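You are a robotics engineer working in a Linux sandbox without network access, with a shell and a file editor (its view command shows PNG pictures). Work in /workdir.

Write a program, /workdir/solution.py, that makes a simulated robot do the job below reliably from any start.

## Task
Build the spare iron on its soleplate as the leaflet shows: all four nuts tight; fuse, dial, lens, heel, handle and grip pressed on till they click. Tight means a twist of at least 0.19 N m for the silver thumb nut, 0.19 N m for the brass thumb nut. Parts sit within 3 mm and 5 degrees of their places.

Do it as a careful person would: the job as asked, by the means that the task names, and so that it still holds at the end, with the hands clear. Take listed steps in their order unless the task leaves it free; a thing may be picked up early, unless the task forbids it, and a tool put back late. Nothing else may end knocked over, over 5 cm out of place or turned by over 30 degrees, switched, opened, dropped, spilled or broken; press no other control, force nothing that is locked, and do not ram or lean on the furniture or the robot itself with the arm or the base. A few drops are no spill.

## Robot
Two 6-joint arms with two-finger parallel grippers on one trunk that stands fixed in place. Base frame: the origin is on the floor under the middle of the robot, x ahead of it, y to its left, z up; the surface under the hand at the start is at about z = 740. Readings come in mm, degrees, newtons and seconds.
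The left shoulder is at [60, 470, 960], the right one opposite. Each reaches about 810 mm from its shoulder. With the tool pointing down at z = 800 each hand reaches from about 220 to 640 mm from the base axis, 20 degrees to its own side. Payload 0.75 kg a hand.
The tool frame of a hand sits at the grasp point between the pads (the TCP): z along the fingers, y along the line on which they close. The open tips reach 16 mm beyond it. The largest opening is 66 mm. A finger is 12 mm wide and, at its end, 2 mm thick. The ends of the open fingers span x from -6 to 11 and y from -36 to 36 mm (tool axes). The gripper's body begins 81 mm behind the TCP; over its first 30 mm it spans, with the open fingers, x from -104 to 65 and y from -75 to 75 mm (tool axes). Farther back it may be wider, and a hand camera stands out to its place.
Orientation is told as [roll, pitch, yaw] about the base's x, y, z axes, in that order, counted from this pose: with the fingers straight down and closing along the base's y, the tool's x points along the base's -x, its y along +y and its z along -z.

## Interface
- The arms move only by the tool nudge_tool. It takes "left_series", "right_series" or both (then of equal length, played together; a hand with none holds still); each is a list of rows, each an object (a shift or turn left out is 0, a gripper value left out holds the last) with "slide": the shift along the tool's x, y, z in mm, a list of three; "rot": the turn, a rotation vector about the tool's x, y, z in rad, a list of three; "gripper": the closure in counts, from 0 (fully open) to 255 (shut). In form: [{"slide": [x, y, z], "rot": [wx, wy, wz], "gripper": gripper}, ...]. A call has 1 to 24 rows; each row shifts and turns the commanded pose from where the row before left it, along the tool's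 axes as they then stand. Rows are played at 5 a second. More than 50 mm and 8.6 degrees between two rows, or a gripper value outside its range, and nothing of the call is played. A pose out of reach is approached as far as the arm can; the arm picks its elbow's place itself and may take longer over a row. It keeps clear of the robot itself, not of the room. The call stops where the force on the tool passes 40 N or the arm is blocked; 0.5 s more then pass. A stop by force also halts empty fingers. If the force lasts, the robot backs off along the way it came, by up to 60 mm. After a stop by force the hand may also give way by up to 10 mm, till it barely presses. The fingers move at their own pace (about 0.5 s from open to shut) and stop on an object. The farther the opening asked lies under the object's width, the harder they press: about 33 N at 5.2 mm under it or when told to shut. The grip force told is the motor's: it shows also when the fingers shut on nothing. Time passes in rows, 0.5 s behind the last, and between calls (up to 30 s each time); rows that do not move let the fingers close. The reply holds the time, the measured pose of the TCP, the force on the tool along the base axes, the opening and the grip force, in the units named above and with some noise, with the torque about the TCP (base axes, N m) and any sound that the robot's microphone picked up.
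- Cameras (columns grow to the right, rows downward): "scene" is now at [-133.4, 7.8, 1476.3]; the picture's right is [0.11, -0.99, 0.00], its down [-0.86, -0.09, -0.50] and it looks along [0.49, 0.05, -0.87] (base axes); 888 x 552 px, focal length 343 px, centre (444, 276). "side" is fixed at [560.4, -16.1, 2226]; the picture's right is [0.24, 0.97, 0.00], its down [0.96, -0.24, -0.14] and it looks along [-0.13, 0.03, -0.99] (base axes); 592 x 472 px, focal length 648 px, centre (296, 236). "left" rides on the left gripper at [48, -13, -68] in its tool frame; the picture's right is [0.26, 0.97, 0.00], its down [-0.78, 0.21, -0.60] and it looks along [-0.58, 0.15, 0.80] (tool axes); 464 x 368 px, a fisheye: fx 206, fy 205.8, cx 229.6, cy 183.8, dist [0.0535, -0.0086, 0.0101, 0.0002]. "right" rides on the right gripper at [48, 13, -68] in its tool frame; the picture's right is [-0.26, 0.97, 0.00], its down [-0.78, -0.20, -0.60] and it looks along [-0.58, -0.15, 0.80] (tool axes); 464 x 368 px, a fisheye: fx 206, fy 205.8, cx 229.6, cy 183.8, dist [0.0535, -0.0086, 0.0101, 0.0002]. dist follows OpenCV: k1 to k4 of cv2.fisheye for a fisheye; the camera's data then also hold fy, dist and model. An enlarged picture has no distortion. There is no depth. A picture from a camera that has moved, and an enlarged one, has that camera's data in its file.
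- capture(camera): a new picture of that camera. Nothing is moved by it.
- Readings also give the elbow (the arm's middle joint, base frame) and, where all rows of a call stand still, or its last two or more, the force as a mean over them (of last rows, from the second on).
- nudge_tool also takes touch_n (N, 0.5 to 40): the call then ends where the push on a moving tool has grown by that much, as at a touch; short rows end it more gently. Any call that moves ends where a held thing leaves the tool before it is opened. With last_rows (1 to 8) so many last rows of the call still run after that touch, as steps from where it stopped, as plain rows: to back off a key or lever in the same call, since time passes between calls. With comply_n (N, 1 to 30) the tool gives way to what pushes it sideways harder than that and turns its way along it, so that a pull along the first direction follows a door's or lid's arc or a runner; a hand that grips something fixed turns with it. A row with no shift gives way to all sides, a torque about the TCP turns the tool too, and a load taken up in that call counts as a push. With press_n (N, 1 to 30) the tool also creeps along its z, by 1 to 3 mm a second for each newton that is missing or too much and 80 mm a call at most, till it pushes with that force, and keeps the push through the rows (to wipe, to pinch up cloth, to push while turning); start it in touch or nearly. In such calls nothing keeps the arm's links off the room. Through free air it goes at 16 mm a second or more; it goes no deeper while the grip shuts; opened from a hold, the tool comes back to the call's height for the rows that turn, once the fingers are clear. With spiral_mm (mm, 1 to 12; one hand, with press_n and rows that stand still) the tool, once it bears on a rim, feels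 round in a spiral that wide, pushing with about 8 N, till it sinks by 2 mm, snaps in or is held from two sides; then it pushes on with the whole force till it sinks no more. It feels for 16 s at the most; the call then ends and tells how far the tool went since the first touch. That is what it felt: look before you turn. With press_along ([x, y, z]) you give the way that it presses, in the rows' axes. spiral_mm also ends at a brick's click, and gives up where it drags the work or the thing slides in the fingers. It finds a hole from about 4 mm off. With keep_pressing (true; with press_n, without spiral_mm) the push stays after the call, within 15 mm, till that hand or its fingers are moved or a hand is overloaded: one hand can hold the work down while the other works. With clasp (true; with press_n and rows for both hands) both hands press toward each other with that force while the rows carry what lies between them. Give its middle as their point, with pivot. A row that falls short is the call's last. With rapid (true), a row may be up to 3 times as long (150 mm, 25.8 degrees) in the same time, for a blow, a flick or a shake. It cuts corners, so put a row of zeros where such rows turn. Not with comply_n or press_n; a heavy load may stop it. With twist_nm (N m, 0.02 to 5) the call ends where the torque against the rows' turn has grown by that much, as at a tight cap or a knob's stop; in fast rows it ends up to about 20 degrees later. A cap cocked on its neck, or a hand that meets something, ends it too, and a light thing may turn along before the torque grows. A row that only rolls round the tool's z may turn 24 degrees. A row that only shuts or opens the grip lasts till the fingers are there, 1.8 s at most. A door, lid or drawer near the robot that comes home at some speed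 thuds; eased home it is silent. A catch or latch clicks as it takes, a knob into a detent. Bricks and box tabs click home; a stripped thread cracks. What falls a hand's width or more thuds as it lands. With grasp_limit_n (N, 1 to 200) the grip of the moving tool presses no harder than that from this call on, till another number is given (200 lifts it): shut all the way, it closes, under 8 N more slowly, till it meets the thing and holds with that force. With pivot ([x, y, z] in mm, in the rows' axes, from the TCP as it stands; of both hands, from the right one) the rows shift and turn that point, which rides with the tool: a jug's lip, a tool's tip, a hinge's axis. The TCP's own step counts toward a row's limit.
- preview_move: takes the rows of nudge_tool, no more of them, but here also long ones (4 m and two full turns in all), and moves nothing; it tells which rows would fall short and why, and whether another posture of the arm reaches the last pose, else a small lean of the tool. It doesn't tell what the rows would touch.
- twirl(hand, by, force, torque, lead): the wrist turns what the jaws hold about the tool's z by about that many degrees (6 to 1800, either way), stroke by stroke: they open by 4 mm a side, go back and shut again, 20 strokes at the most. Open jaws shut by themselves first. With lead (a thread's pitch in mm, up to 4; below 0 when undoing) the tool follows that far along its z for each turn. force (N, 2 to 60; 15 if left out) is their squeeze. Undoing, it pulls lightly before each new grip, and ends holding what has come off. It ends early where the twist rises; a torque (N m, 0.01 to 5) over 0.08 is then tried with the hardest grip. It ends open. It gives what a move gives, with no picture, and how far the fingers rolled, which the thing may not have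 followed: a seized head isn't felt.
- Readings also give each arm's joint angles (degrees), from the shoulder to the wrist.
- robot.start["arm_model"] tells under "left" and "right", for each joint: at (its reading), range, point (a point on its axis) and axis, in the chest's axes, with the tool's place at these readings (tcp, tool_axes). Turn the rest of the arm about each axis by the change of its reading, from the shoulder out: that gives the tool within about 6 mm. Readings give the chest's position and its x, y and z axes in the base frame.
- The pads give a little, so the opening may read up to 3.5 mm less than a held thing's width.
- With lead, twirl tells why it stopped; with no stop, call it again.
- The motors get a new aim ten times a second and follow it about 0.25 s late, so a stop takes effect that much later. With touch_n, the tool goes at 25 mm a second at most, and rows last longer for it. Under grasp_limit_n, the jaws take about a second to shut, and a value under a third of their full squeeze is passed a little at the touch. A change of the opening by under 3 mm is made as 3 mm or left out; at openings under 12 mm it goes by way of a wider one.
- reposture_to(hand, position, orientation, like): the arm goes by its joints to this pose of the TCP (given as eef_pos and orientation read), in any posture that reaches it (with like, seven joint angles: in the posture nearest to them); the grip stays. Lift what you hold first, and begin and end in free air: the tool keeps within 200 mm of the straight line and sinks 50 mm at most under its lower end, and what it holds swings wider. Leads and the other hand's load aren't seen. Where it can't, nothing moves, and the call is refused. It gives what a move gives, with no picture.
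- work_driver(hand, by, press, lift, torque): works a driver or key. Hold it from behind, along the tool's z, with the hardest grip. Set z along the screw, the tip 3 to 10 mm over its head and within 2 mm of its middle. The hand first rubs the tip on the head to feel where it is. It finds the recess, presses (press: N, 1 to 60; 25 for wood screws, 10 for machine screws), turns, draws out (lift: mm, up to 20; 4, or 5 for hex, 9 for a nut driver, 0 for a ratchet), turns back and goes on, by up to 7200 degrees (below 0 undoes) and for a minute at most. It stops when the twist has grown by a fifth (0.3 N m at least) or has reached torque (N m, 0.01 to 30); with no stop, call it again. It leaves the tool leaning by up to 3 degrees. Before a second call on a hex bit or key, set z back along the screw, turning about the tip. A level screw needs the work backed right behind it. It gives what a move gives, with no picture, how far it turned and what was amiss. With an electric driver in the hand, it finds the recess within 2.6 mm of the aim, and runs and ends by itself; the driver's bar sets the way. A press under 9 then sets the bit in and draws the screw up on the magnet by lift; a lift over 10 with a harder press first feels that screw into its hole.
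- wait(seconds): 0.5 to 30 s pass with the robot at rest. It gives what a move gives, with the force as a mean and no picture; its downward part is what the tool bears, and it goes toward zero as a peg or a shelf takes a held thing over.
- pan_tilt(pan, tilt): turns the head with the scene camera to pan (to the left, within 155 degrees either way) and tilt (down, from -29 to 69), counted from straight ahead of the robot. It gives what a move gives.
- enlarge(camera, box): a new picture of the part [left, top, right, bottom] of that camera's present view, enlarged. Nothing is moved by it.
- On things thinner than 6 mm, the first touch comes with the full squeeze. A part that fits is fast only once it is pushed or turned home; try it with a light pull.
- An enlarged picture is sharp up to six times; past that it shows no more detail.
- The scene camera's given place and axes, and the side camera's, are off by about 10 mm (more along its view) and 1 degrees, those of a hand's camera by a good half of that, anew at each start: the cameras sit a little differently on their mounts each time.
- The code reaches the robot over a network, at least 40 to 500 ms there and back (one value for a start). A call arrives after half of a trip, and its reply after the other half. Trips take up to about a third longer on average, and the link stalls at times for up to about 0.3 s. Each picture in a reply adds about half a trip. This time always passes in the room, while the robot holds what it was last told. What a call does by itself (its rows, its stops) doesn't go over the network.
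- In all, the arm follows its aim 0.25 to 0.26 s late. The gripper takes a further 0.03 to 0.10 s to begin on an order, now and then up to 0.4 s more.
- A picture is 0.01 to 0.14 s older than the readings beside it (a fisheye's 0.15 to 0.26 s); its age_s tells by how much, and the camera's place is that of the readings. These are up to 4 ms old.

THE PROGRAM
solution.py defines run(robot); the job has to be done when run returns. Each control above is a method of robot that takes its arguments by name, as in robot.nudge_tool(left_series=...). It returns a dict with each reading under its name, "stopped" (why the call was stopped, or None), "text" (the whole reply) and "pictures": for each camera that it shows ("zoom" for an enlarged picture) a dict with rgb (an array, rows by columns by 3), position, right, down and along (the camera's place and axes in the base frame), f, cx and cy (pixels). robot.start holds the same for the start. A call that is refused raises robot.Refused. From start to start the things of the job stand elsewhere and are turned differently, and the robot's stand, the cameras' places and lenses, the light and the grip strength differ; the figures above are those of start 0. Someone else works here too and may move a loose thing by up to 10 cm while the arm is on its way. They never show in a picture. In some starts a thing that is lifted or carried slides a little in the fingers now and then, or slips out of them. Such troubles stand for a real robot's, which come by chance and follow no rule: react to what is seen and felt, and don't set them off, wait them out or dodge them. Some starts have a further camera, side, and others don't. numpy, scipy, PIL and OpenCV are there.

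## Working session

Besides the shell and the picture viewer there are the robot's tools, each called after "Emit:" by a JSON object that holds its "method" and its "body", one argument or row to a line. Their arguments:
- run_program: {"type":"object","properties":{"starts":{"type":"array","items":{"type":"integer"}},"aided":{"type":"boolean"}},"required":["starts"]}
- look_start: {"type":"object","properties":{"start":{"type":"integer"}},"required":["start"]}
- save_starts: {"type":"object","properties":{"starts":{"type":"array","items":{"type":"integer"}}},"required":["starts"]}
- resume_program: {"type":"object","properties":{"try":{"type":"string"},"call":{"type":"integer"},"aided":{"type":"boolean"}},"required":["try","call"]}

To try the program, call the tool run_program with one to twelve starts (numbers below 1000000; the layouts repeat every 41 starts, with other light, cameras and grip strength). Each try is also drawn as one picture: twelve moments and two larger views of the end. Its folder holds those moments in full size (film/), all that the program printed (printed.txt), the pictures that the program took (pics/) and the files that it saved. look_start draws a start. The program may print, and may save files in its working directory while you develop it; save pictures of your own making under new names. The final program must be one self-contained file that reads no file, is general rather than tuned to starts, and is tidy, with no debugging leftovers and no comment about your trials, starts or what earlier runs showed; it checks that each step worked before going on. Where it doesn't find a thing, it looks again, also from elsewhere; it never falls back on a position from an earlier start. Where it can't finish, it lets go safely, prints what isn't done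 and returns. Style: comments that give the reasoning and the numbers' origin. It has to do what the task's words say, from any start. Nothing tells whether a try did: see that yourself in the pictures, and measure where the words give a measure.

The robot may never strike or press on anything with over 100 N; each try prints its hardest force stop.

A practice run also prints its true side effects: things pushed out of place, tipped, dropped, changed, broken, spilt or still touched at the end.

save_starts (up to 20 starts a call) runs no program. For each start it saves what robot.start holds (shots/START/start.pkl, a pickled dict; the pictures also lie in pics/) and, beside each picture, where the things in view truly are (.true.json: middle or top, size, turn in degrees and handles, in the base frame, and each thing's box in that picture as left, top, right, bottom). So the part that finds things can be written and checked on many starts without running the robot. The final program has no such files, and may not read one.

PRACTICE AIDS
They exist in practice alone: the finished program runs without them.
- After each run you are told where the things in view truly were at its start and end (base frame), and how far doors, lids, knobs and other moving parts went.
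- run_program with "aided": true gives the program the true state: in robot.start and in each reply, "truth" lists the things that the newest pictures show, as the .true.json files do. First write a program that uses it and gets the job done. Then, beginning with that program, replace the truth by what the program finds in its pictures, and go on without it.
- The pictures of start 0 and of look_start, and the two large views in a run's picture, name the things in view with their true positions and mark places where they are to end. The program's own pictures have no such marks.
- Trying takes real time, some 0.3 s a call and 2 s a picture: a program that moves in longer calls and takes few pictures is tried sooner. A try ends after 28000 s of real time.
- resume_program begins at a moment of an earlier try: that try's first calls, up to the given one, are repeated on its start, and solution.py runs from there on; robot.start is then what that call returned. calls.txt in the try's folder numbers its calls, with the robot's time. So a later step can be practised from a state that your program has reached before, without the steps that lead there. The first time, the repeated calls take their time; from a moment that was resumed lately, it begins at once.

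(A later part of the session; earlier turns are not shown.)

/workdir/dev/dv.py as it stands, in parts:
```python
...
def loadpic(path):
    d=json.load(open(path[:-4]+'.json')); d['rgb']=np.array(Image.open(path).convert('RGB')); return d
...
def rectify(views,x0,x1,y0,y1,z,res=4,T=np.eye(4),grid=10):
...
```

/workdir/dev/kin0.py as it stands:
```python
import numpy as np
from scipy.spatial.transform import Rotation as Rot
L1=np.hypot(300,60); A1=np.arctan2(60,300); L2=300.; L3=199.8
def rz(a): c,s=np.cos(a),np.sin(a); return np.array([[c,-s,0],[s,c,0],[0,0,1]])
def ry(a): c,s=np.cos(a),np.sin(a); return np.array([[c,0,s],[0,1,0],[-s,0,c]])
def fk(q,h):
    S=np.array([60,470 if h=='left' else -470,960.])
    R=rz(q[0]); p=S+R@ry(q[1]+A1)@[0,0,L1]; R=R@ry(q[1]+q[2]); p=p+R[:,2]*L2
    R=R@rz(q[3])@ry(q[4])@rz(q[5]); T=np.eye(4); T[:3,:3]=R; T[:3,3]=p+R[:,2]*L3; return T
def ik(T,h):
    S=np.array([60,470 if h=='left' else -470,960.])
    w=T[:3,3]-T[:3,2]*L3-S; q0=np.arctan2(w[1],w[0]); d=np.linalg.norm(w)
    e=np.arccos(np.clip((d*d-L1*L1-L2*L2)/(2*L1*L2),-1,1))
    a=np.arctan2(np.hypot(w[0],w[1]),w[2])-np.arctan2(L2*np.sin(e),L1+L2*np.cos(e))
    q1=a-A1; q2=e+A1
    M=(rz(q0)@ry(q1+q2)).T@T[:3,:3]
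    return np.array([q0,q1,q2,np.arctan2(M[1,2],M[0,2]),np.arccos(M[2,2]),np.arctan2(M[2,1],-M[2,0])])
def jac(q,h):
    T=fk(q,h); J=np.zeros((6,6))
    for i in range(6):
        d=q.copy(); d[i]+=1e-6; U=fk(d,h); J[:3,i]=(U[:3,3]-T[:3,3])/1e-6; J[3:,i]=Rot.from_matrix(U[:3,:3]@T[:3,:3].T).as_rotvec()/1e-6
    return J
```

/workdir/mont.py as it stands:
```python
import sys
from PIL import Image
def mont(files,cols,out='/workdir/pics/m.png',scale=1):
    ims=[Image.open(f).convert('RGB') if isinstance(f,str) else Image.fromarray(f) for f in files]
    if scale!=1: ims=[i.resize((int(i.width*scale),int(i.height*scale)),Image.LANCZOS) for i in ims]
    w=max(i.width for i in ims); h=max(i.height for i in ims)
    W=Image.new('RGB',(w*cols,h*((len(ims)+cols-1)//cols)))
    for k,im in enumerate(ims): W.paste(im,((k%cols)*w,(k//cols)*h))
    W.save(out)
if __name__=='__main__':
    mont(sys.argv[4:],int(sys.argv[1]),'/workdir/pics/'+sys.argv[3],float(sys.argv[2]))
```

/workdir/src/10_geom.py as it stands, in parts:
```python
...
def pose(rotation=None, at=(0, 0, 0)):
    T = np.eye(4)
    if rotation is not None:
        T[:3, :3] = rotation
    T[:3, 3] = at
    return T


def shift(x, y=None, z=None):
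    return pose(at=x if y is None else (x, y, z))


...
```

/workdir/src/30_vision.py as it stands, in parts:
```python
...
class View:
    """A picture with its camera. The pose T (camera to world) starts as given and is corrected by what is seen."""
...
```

View /workdir/pics/g1.png

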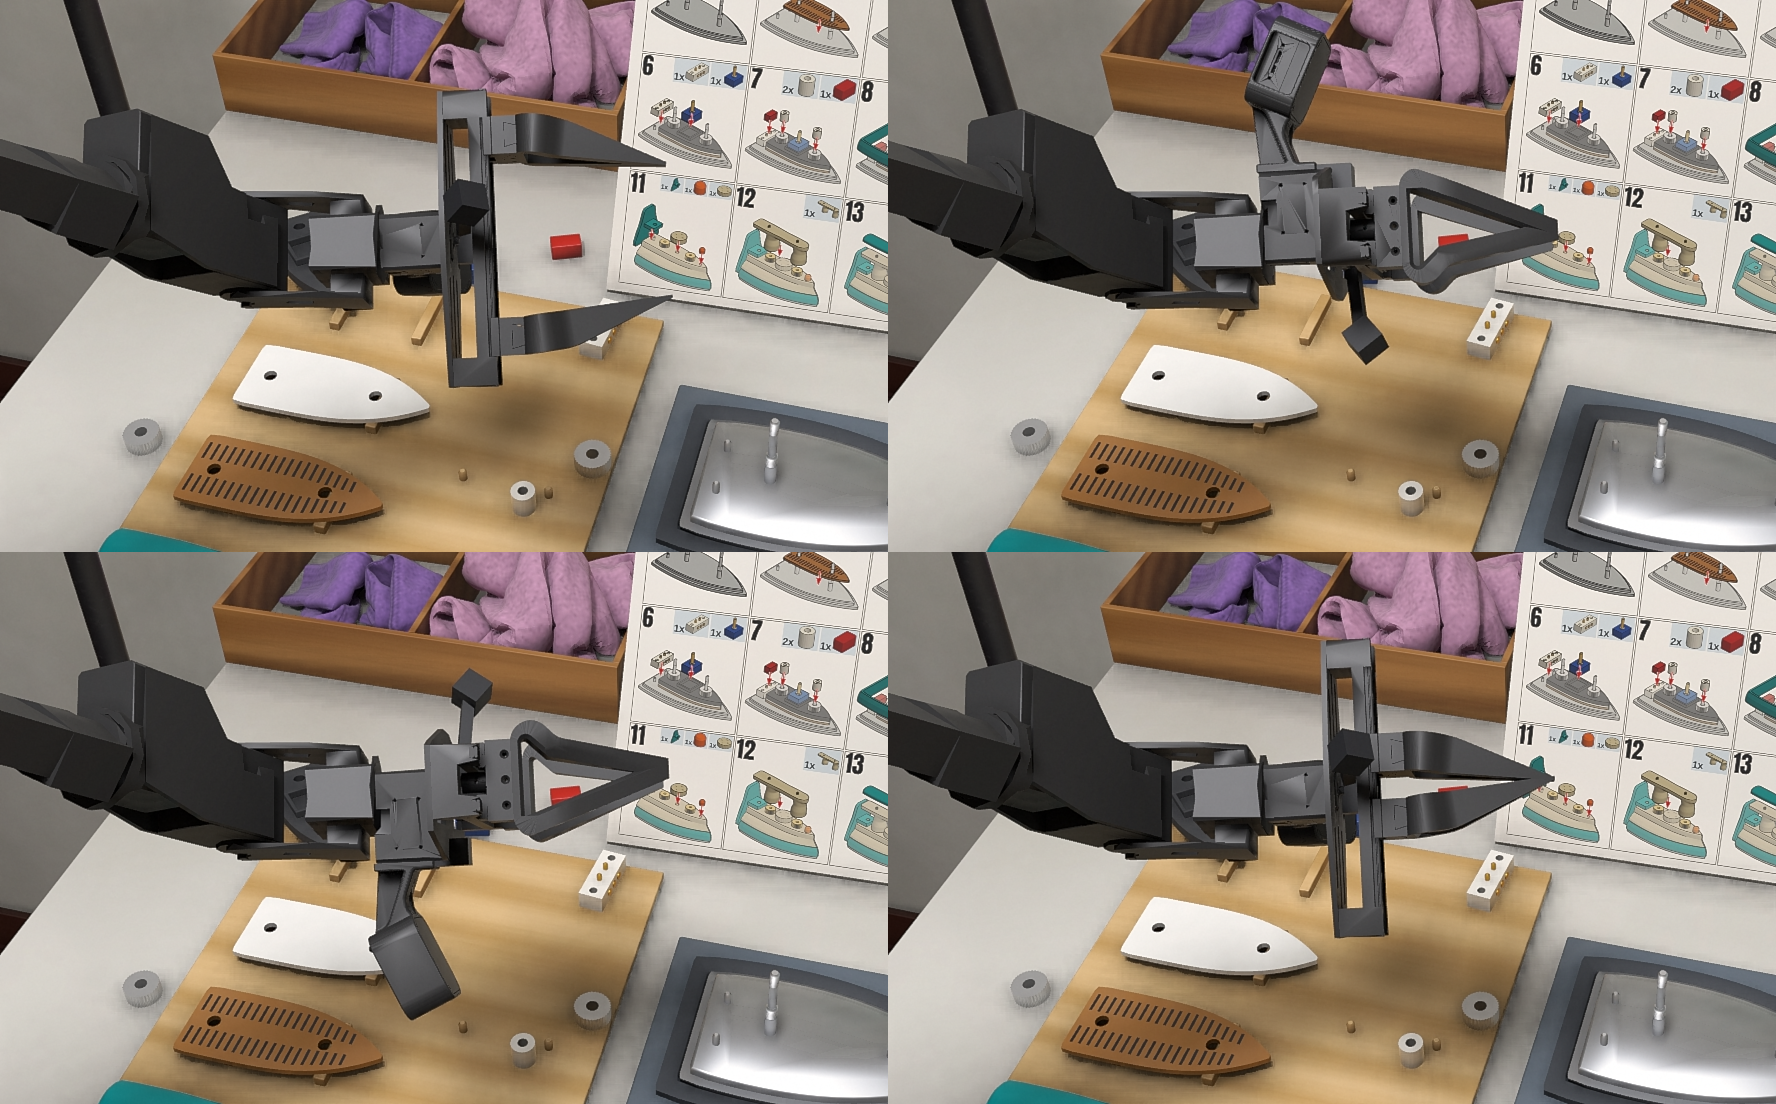

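View /workdir/pics/g2.png

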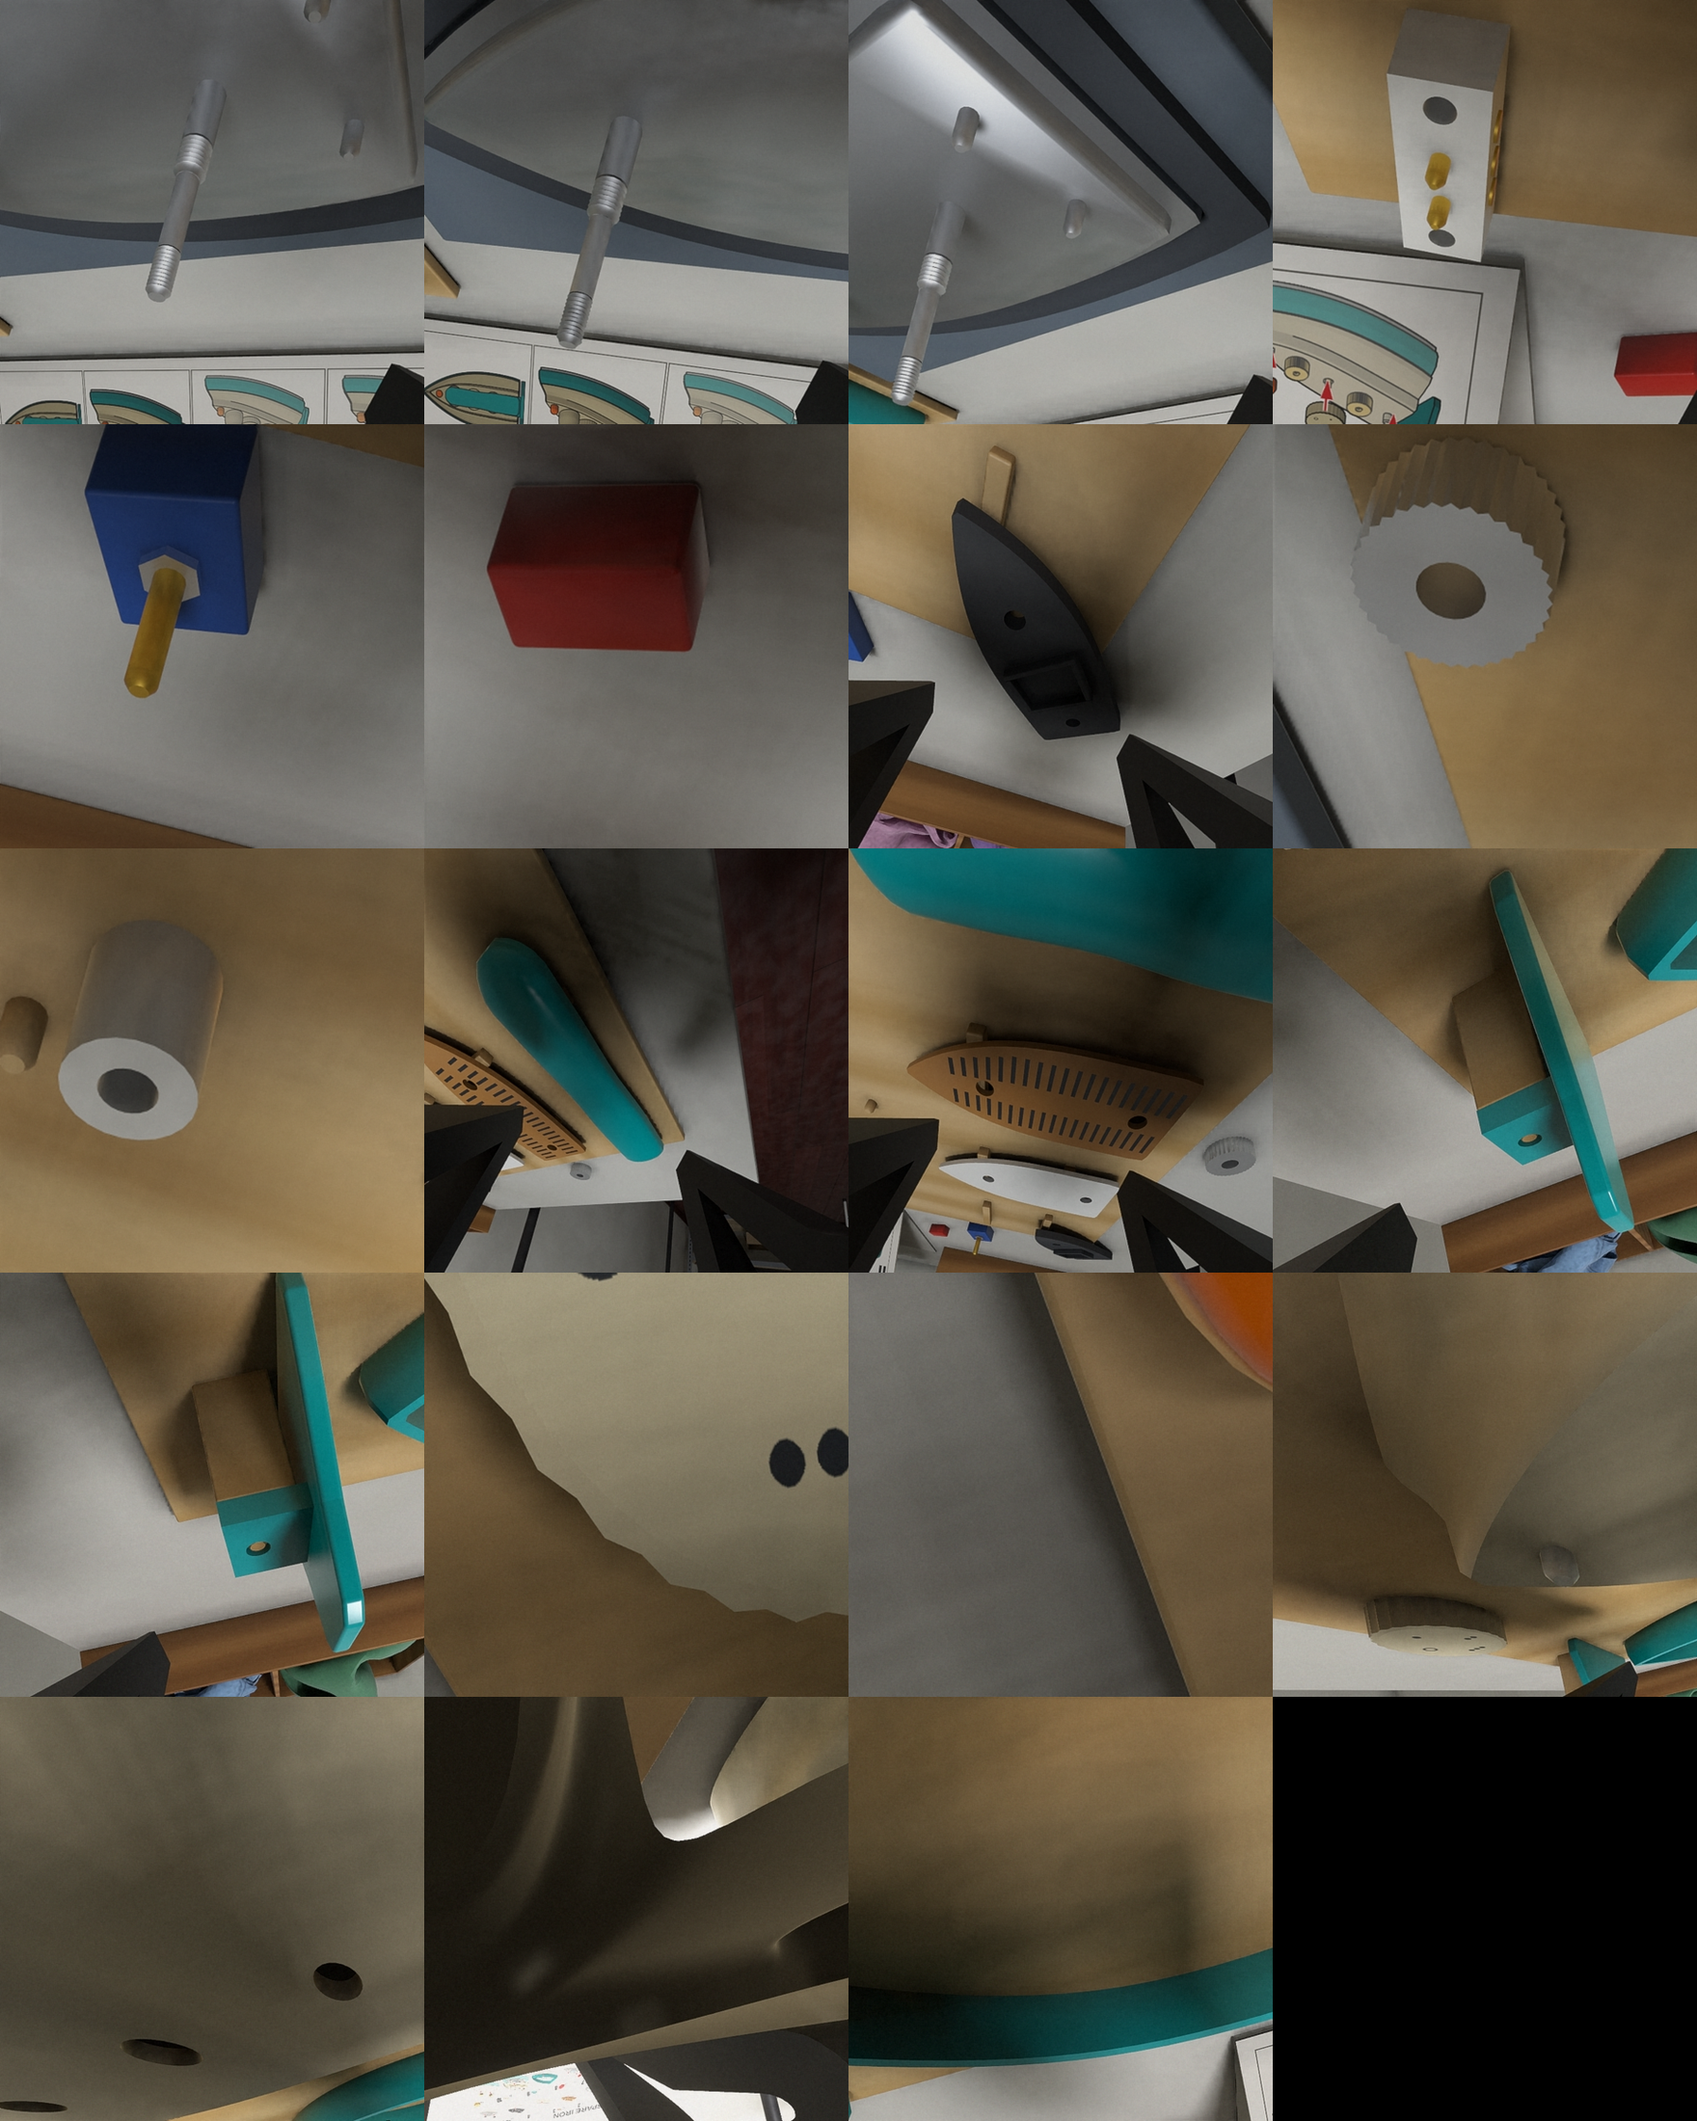

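```bash
cd /workdir
cat > /tmp/a.py <<'EOF'
import sys; sys.path.insert(0,'/workdir/dev')
from dv import *
import kin0
P='runs/008_start0/pics/%03d_%s.png'
C=pickle.load(open('dev/cam005.pkl','rb'))['scene']; M=inv(View(loadpic('runs/005_start0/pics/083_zoom.png')).T)@C
Q=[[23.4,12.2,125.9,118.3,66.0,-10.5],[23.4,11.9,126.2,118.8,65.7,-100.3],[23.4,11.7,126.3,118.7,65.6,78.8],[23.4,11.6,126.3,118.6,65.7,-10.6]]
ims=[]
for i,q,side,tip in zip((12,20,35,43),Q,(0,1,1,0),((668.5,230),(668.5,230),(668.5,218),(665,226))):
    v=View(loadpic(P%(i,'zoom'))); v.T=v.T@M
    T=kin0.fk(np.radians(q)*[-1,1,1,-1,1,-1],'left')
    # plane frame: x=tool z, y=tool x or y
    F=T@pose(np.array([[0,0,1],[1,0,0],[0,1,0]]).T) if side else T@pose(np.array([[0,0,1],[0,1,0],[-1,0,0]]).T)
    if side:
        sgn=np.sign((v.T[:3,3]-T[:3,3])@T[:3,1]); F=F@shift(0,0,sgn*38)
    ims.append(rectify([v],-160,30,-115,85,0,4.6,T=F))
mont(ims,2,'pics/g4.png')
EOF
python3 /tmp/a.py; python3 mont.py 3 1.3 g3.png runs/008_start0/pics/0{53,58,62}_left.png
```

```text
(no output)
```

View /workdir/pics/g4.png

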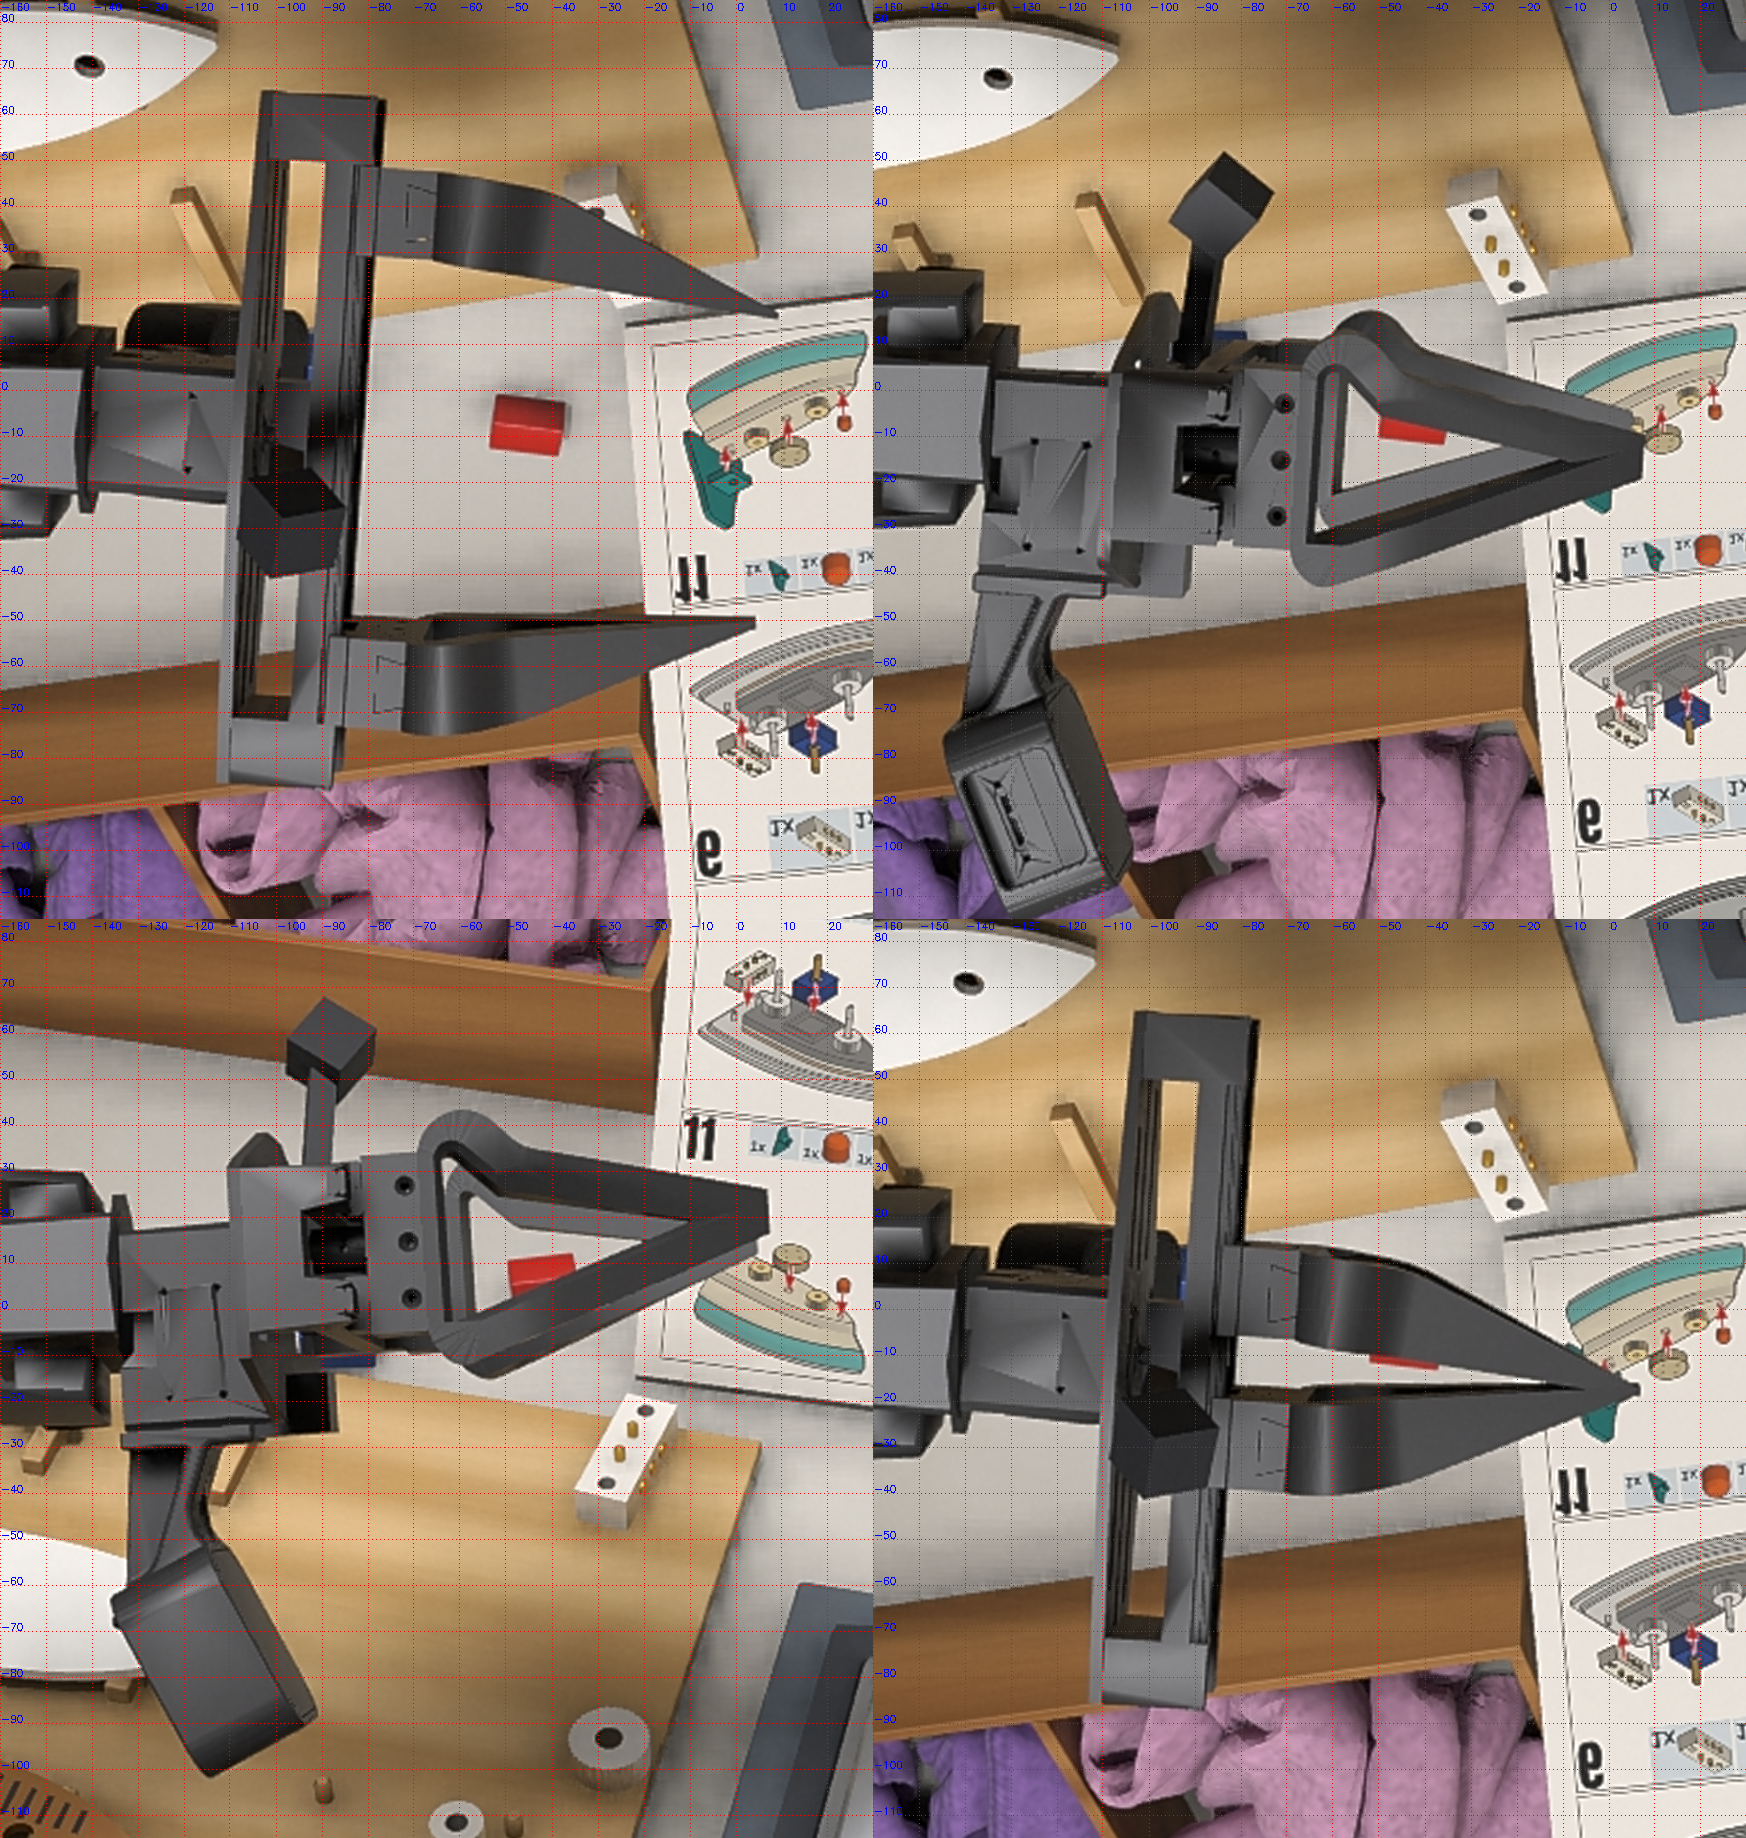

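View /workdir/pics/g3.png

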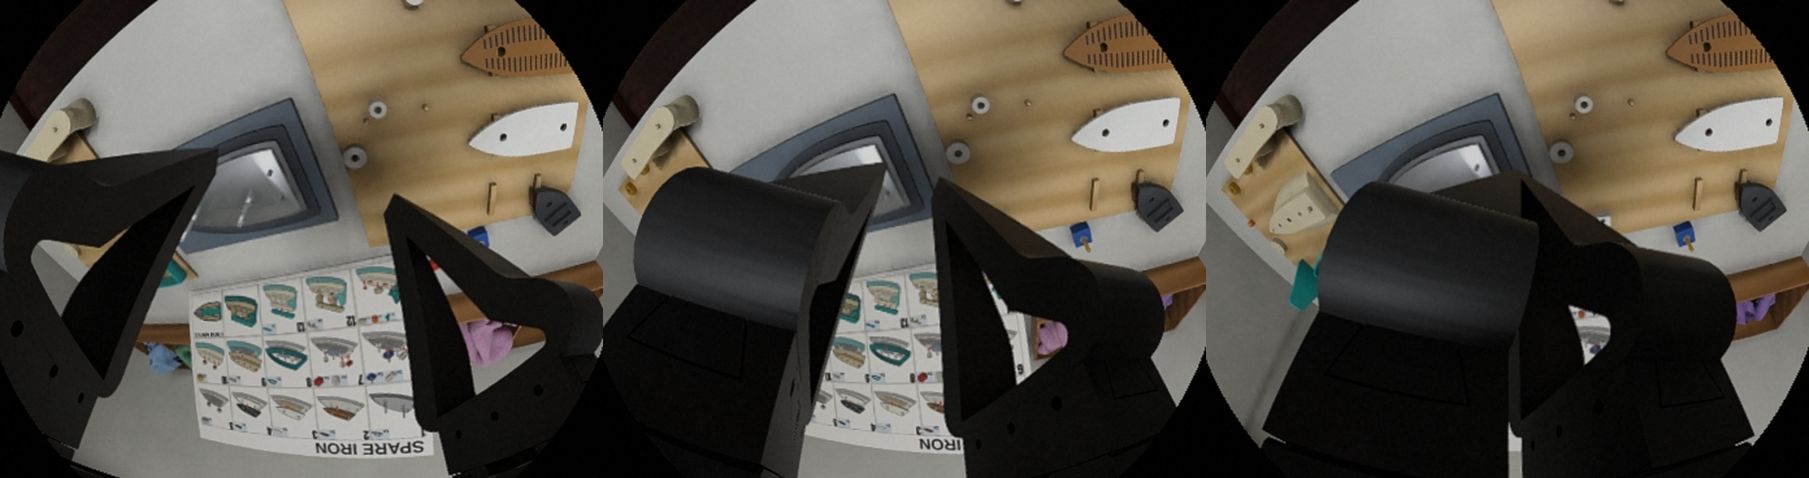

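```bash
cd /workdir; ls -la . src dev runs; cat src/10_geom.py
```

```text
.:
total 52
drwxr-xr-x  8 agent agent 4096 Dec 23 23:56 .
drwxr-xr-x 22 root  root  4096 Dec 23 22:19 ..
drwxr-xr-x  2 agent agent 4096 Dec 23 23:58 dev
-rw-r--r--  1 agent agent  609 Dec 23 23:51 mont.py
drwxr-xr-x  2 agent agent 4096 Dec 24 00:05 pics
drwxr-xr-x 13 agent agent 4096 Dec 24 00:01 runs
drwxr-xr-x 42 agent agent 4096 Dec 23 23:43 shots
-rw-r--r--  1 agent agent 6061 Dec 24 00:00 solution.py
drwxr-xr-x  2 agent agent 4096 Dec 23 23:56 src
drwxr-xr-x  3 agent agent 4096 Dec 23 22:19 start0
-rw-r--r--  1 agent agent  268 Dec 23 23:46 truth.py

dev:
total 40
drwxr-xr-x 2 agent agent 4096 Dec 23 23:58 .
drwxr-xr-x 8 agent agent 4096 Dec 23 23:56 ..
-rw-r--r-- 1 agent agent 1899 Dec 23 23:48 base0.py
-rw-r--r-- 1 agent agent  457 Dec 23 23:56 cam005.pkl
-rw-r--r-- 1 agent agent 2534 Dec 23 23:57 dv.py
-rw-r--r-- 1 agent agent 1547 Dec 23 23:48 e1.py
-rw-r--r-- 1 agent agent 1181 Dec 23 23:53 e2.py
-rw-r--r-- 1 agent agent 2972 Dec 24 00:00 e3.py
-rw-r--r-- 1 agent agent 1190 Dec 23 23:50 kin0.py
-rw-r--r-- 1 agent agent 1079 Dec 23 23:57 rough.py

runs:
total 52
drwxr-xr-x 13 agent agent 4096 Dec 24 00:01 .
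drwxr-xr-x  8 agent agent 4096 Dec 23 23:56 ..
drwxr-xr-x  3 agent agent 4096 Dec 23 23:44 003_start1
drwxr-xr-x  4 agent agent 4096 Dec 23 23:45 004_start0
drwxr-xr-x  4 agent agent 4096 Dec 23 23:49 005_start0
drwxr-xr-x  4 agent agent 4096 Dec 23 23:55 006_start0
drwxr-xr-x  4 agent agent 4096 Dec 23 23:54 006_start1
drwxr-xr-x  4 agent agent 4096 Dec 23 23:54 006_start2
drwxr-xr-x  4 agent agent 4096 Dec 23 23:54 006_start3
drwxr-xr-x  4 agent agent 4096 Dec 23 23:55 006_start4
drwxr-xr-x  4 agent agent 4096 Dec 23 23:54 006_start5
drwxr-xr-x  4 agent agent 4096 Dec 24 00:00 007_start0
drwxr-xr-x  4 agent agent 4096 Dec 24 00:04 008_start0

src:
total 32
drwxr-xr-x 2 agent agent  4096 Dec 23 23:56 .
drwxr-xr-x 8 agent agent  4096 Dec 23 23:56 ..
-rw-r--r-- 1 agent agent  4980 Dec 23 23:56 10_geom.py
-rw-r--r-- 1 agent agent 12774 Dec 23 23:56 30_vision.py
"""Builds the spare iron on its soleplate, step by step as the leaflet shows.

Lengths are in mm, angles in radians unless a name or comment says degrees. A pose is a 4 x 4 matrix.
"""
import itertools
import math

import cv2
import numpy as np
from scipy.spatial.transform import Rotation

cv2.setNumThreads(1)
rad = math.radians
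UP = np.array([0.0, 0.0, 1.0])


# ---------------------------------------------------------------------------------------------------------------------
# Poses and meshes
# ---------------------------------------------------------------------------------------------------------------------

def unit(v):
    v = np.asarray(v, float)
    return v / np.maximum(np.linalg.norm(v, axis=-1, keepdims=True), 1e-12)


def pose(rotation=None, at=(0, 0, 0)):
    T = np.eye(4)
    if rotation is not None:
        T[:3, :3] = rotation
    T[:3, 3] = at
    return T


def shift(x, y=None, z=None):
    return pose(at=x if y is None else (x, y, z))


def rotation_of(vector):
    return cv2.Rodrigues(np.asarray(vector, float))[0]


def vector_of(rotation):
    return Rotation.from_matrix(rotation[:3, :3]).as_rotvec()


def turn(vector, about=(0, 0, 0)):
    """The turn by a rotation vector about a point."""
    R = rotation_of(vector)
    return pose(R, about - R @ about)


def rot_x(a):
    return turn((a, 0, 0))


def rot_y(a):
    return turn((0, a, 0))


def rot_z(a):
    return turn((0, 0, a))


def inv(T):
    return pose(T[:3, :3].T, -T[:3, :3].T @ T[:3, 3])


def apply(T, points):
    return np.asarray(points, float) @ T[:3, :3].T + T[:3, 3]


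def angle_between(a, b):
    return math.acos(float(np.clip(unit(a) @ unit(b), -1, 1)))


def wrap(a):
    return (a + math.pi) % (2 * math.pi) - math.pi


def blend(A, B, t):
    """The pose a fraction t of the way from A to B."""
    return pose(A[:3, :3] @ rotation_of(t * vector_of(A[:3, :3].T @ B[:3, :3])), A[:3, 3] + t * (B[:3, 3] - A[:3, 3]))


class Shape:
    """A mesh. Each edge knows the normals of its two faces, so that outlines and creases can be told in any view."""

    def __init__(self, triangles, ends, normals, sharp):
        self.triangles, self.ends, self.normals, self.sharp = triangles, ends, normals, sharp
        self.points = np.unique(ends.reshape(-1, 3).round(3), axis=0)
        self.middle = (self.points.min(0) + self.points.max(0)) / 2
        self.radius = np.linalg.norm(self.points - self.middle, axis=1).max()

    def __add__(self, other):
        return Shape(*(np.concatenate([getattr(self, k), getattr(other, k)])
                       for k in ("triangles", "ends", "normals", "sharp")))

    def moved(self, T):
        return Shape(apply(T, self.triangles), apply(T, self.ends), self.normals @ T[:3, :3].T, self.sharp)


def loft(*rings, tube=False, crease=35):
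    """A solid skinned over rings of points (anticlockwise, from the bottom up). A tube's last ring joins its first."""
    rings = np.array(rings, float)
    count, n = rings.shape[:2]
    points = rings.reshape(-1, 3)
    faces = [[k * n + i, k * n + (i + 1) % n, (k + 1) % count * n + (i + 1) % n, (k + 1) % count * n + i]
             for k in range(count if tube else count - 1) for i in range(n)]
    if not tube:
        faces += [list(range(n))[::-1], list(range((count - 1) * n, count * n))]
    triangles, sides = [], {}
    for face in faces:
        fan = np.array([[face[0], b, c] for b, c in zip(face[1:], face[2:])])
        corners = points[fan]
        normal = unit(np.cross(corners[:, 1] - corners[:, 0], corners[:, 2] - corners[:, 0]).sum(0))
        triangles.append(corners)
        for a, b in zip(face, face[1:] + face[:1]):
            sides.setdefault((min(a, b), max(a, b)), []).append(normal)
    normals = np.array(list(sides.values()))
    sharp = (normals[:, 0] * normals[:, 1]).sum(1) < math.cos(rad(crease))
    return Shape(np.concatenate(triangles), points[np.array(list(sides))], normals, sharp)


def ring(outline, z):
    outline = np.asarray(outline, float)
    return np.column_stack([outline, np.broadcast_to(z, len(outline))])


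def circle(r, x=0.0, y=0.0, n=24):
    a = np.arange(n) * 2 * math.pi / n
    r = r * (1 + 3.3 / n ** 2)  # puts the polygon's mean radius, not its corners, on the circle
    return np.column_stack([x + r * np.cos(a), y + r * np.sin(a)])


def rectangle(x0, x1, y0, y1):
    return np.array([[x0, y0], [x1, y0], [x1, y1], [x0, y1]], float)


def prism(outline, z0, z1):
    return loft(ring(outline, z0), ring(outline, z1))


def lathe(profile, x=0.0, y=0.0, n=24, **kind):
    """A solid of revolution from (radius, height) pairs."""
    return loft(*(ring(circle(r, x, y, n), z) for r, z in profile), **kind)


def mark(outline, z, facing=1):
    """A line drawn on a level face, such as the rim of a hole."""
    points = ring(outline, z)
    ends = np.stack([points, np.roll(points, -1, 0)], 1)
    return Shape(np.zeros((0, 3, 3)), ends, np.broadcast_to(UP * facing, ends.shape), np.ones(len(ends), bool))
```

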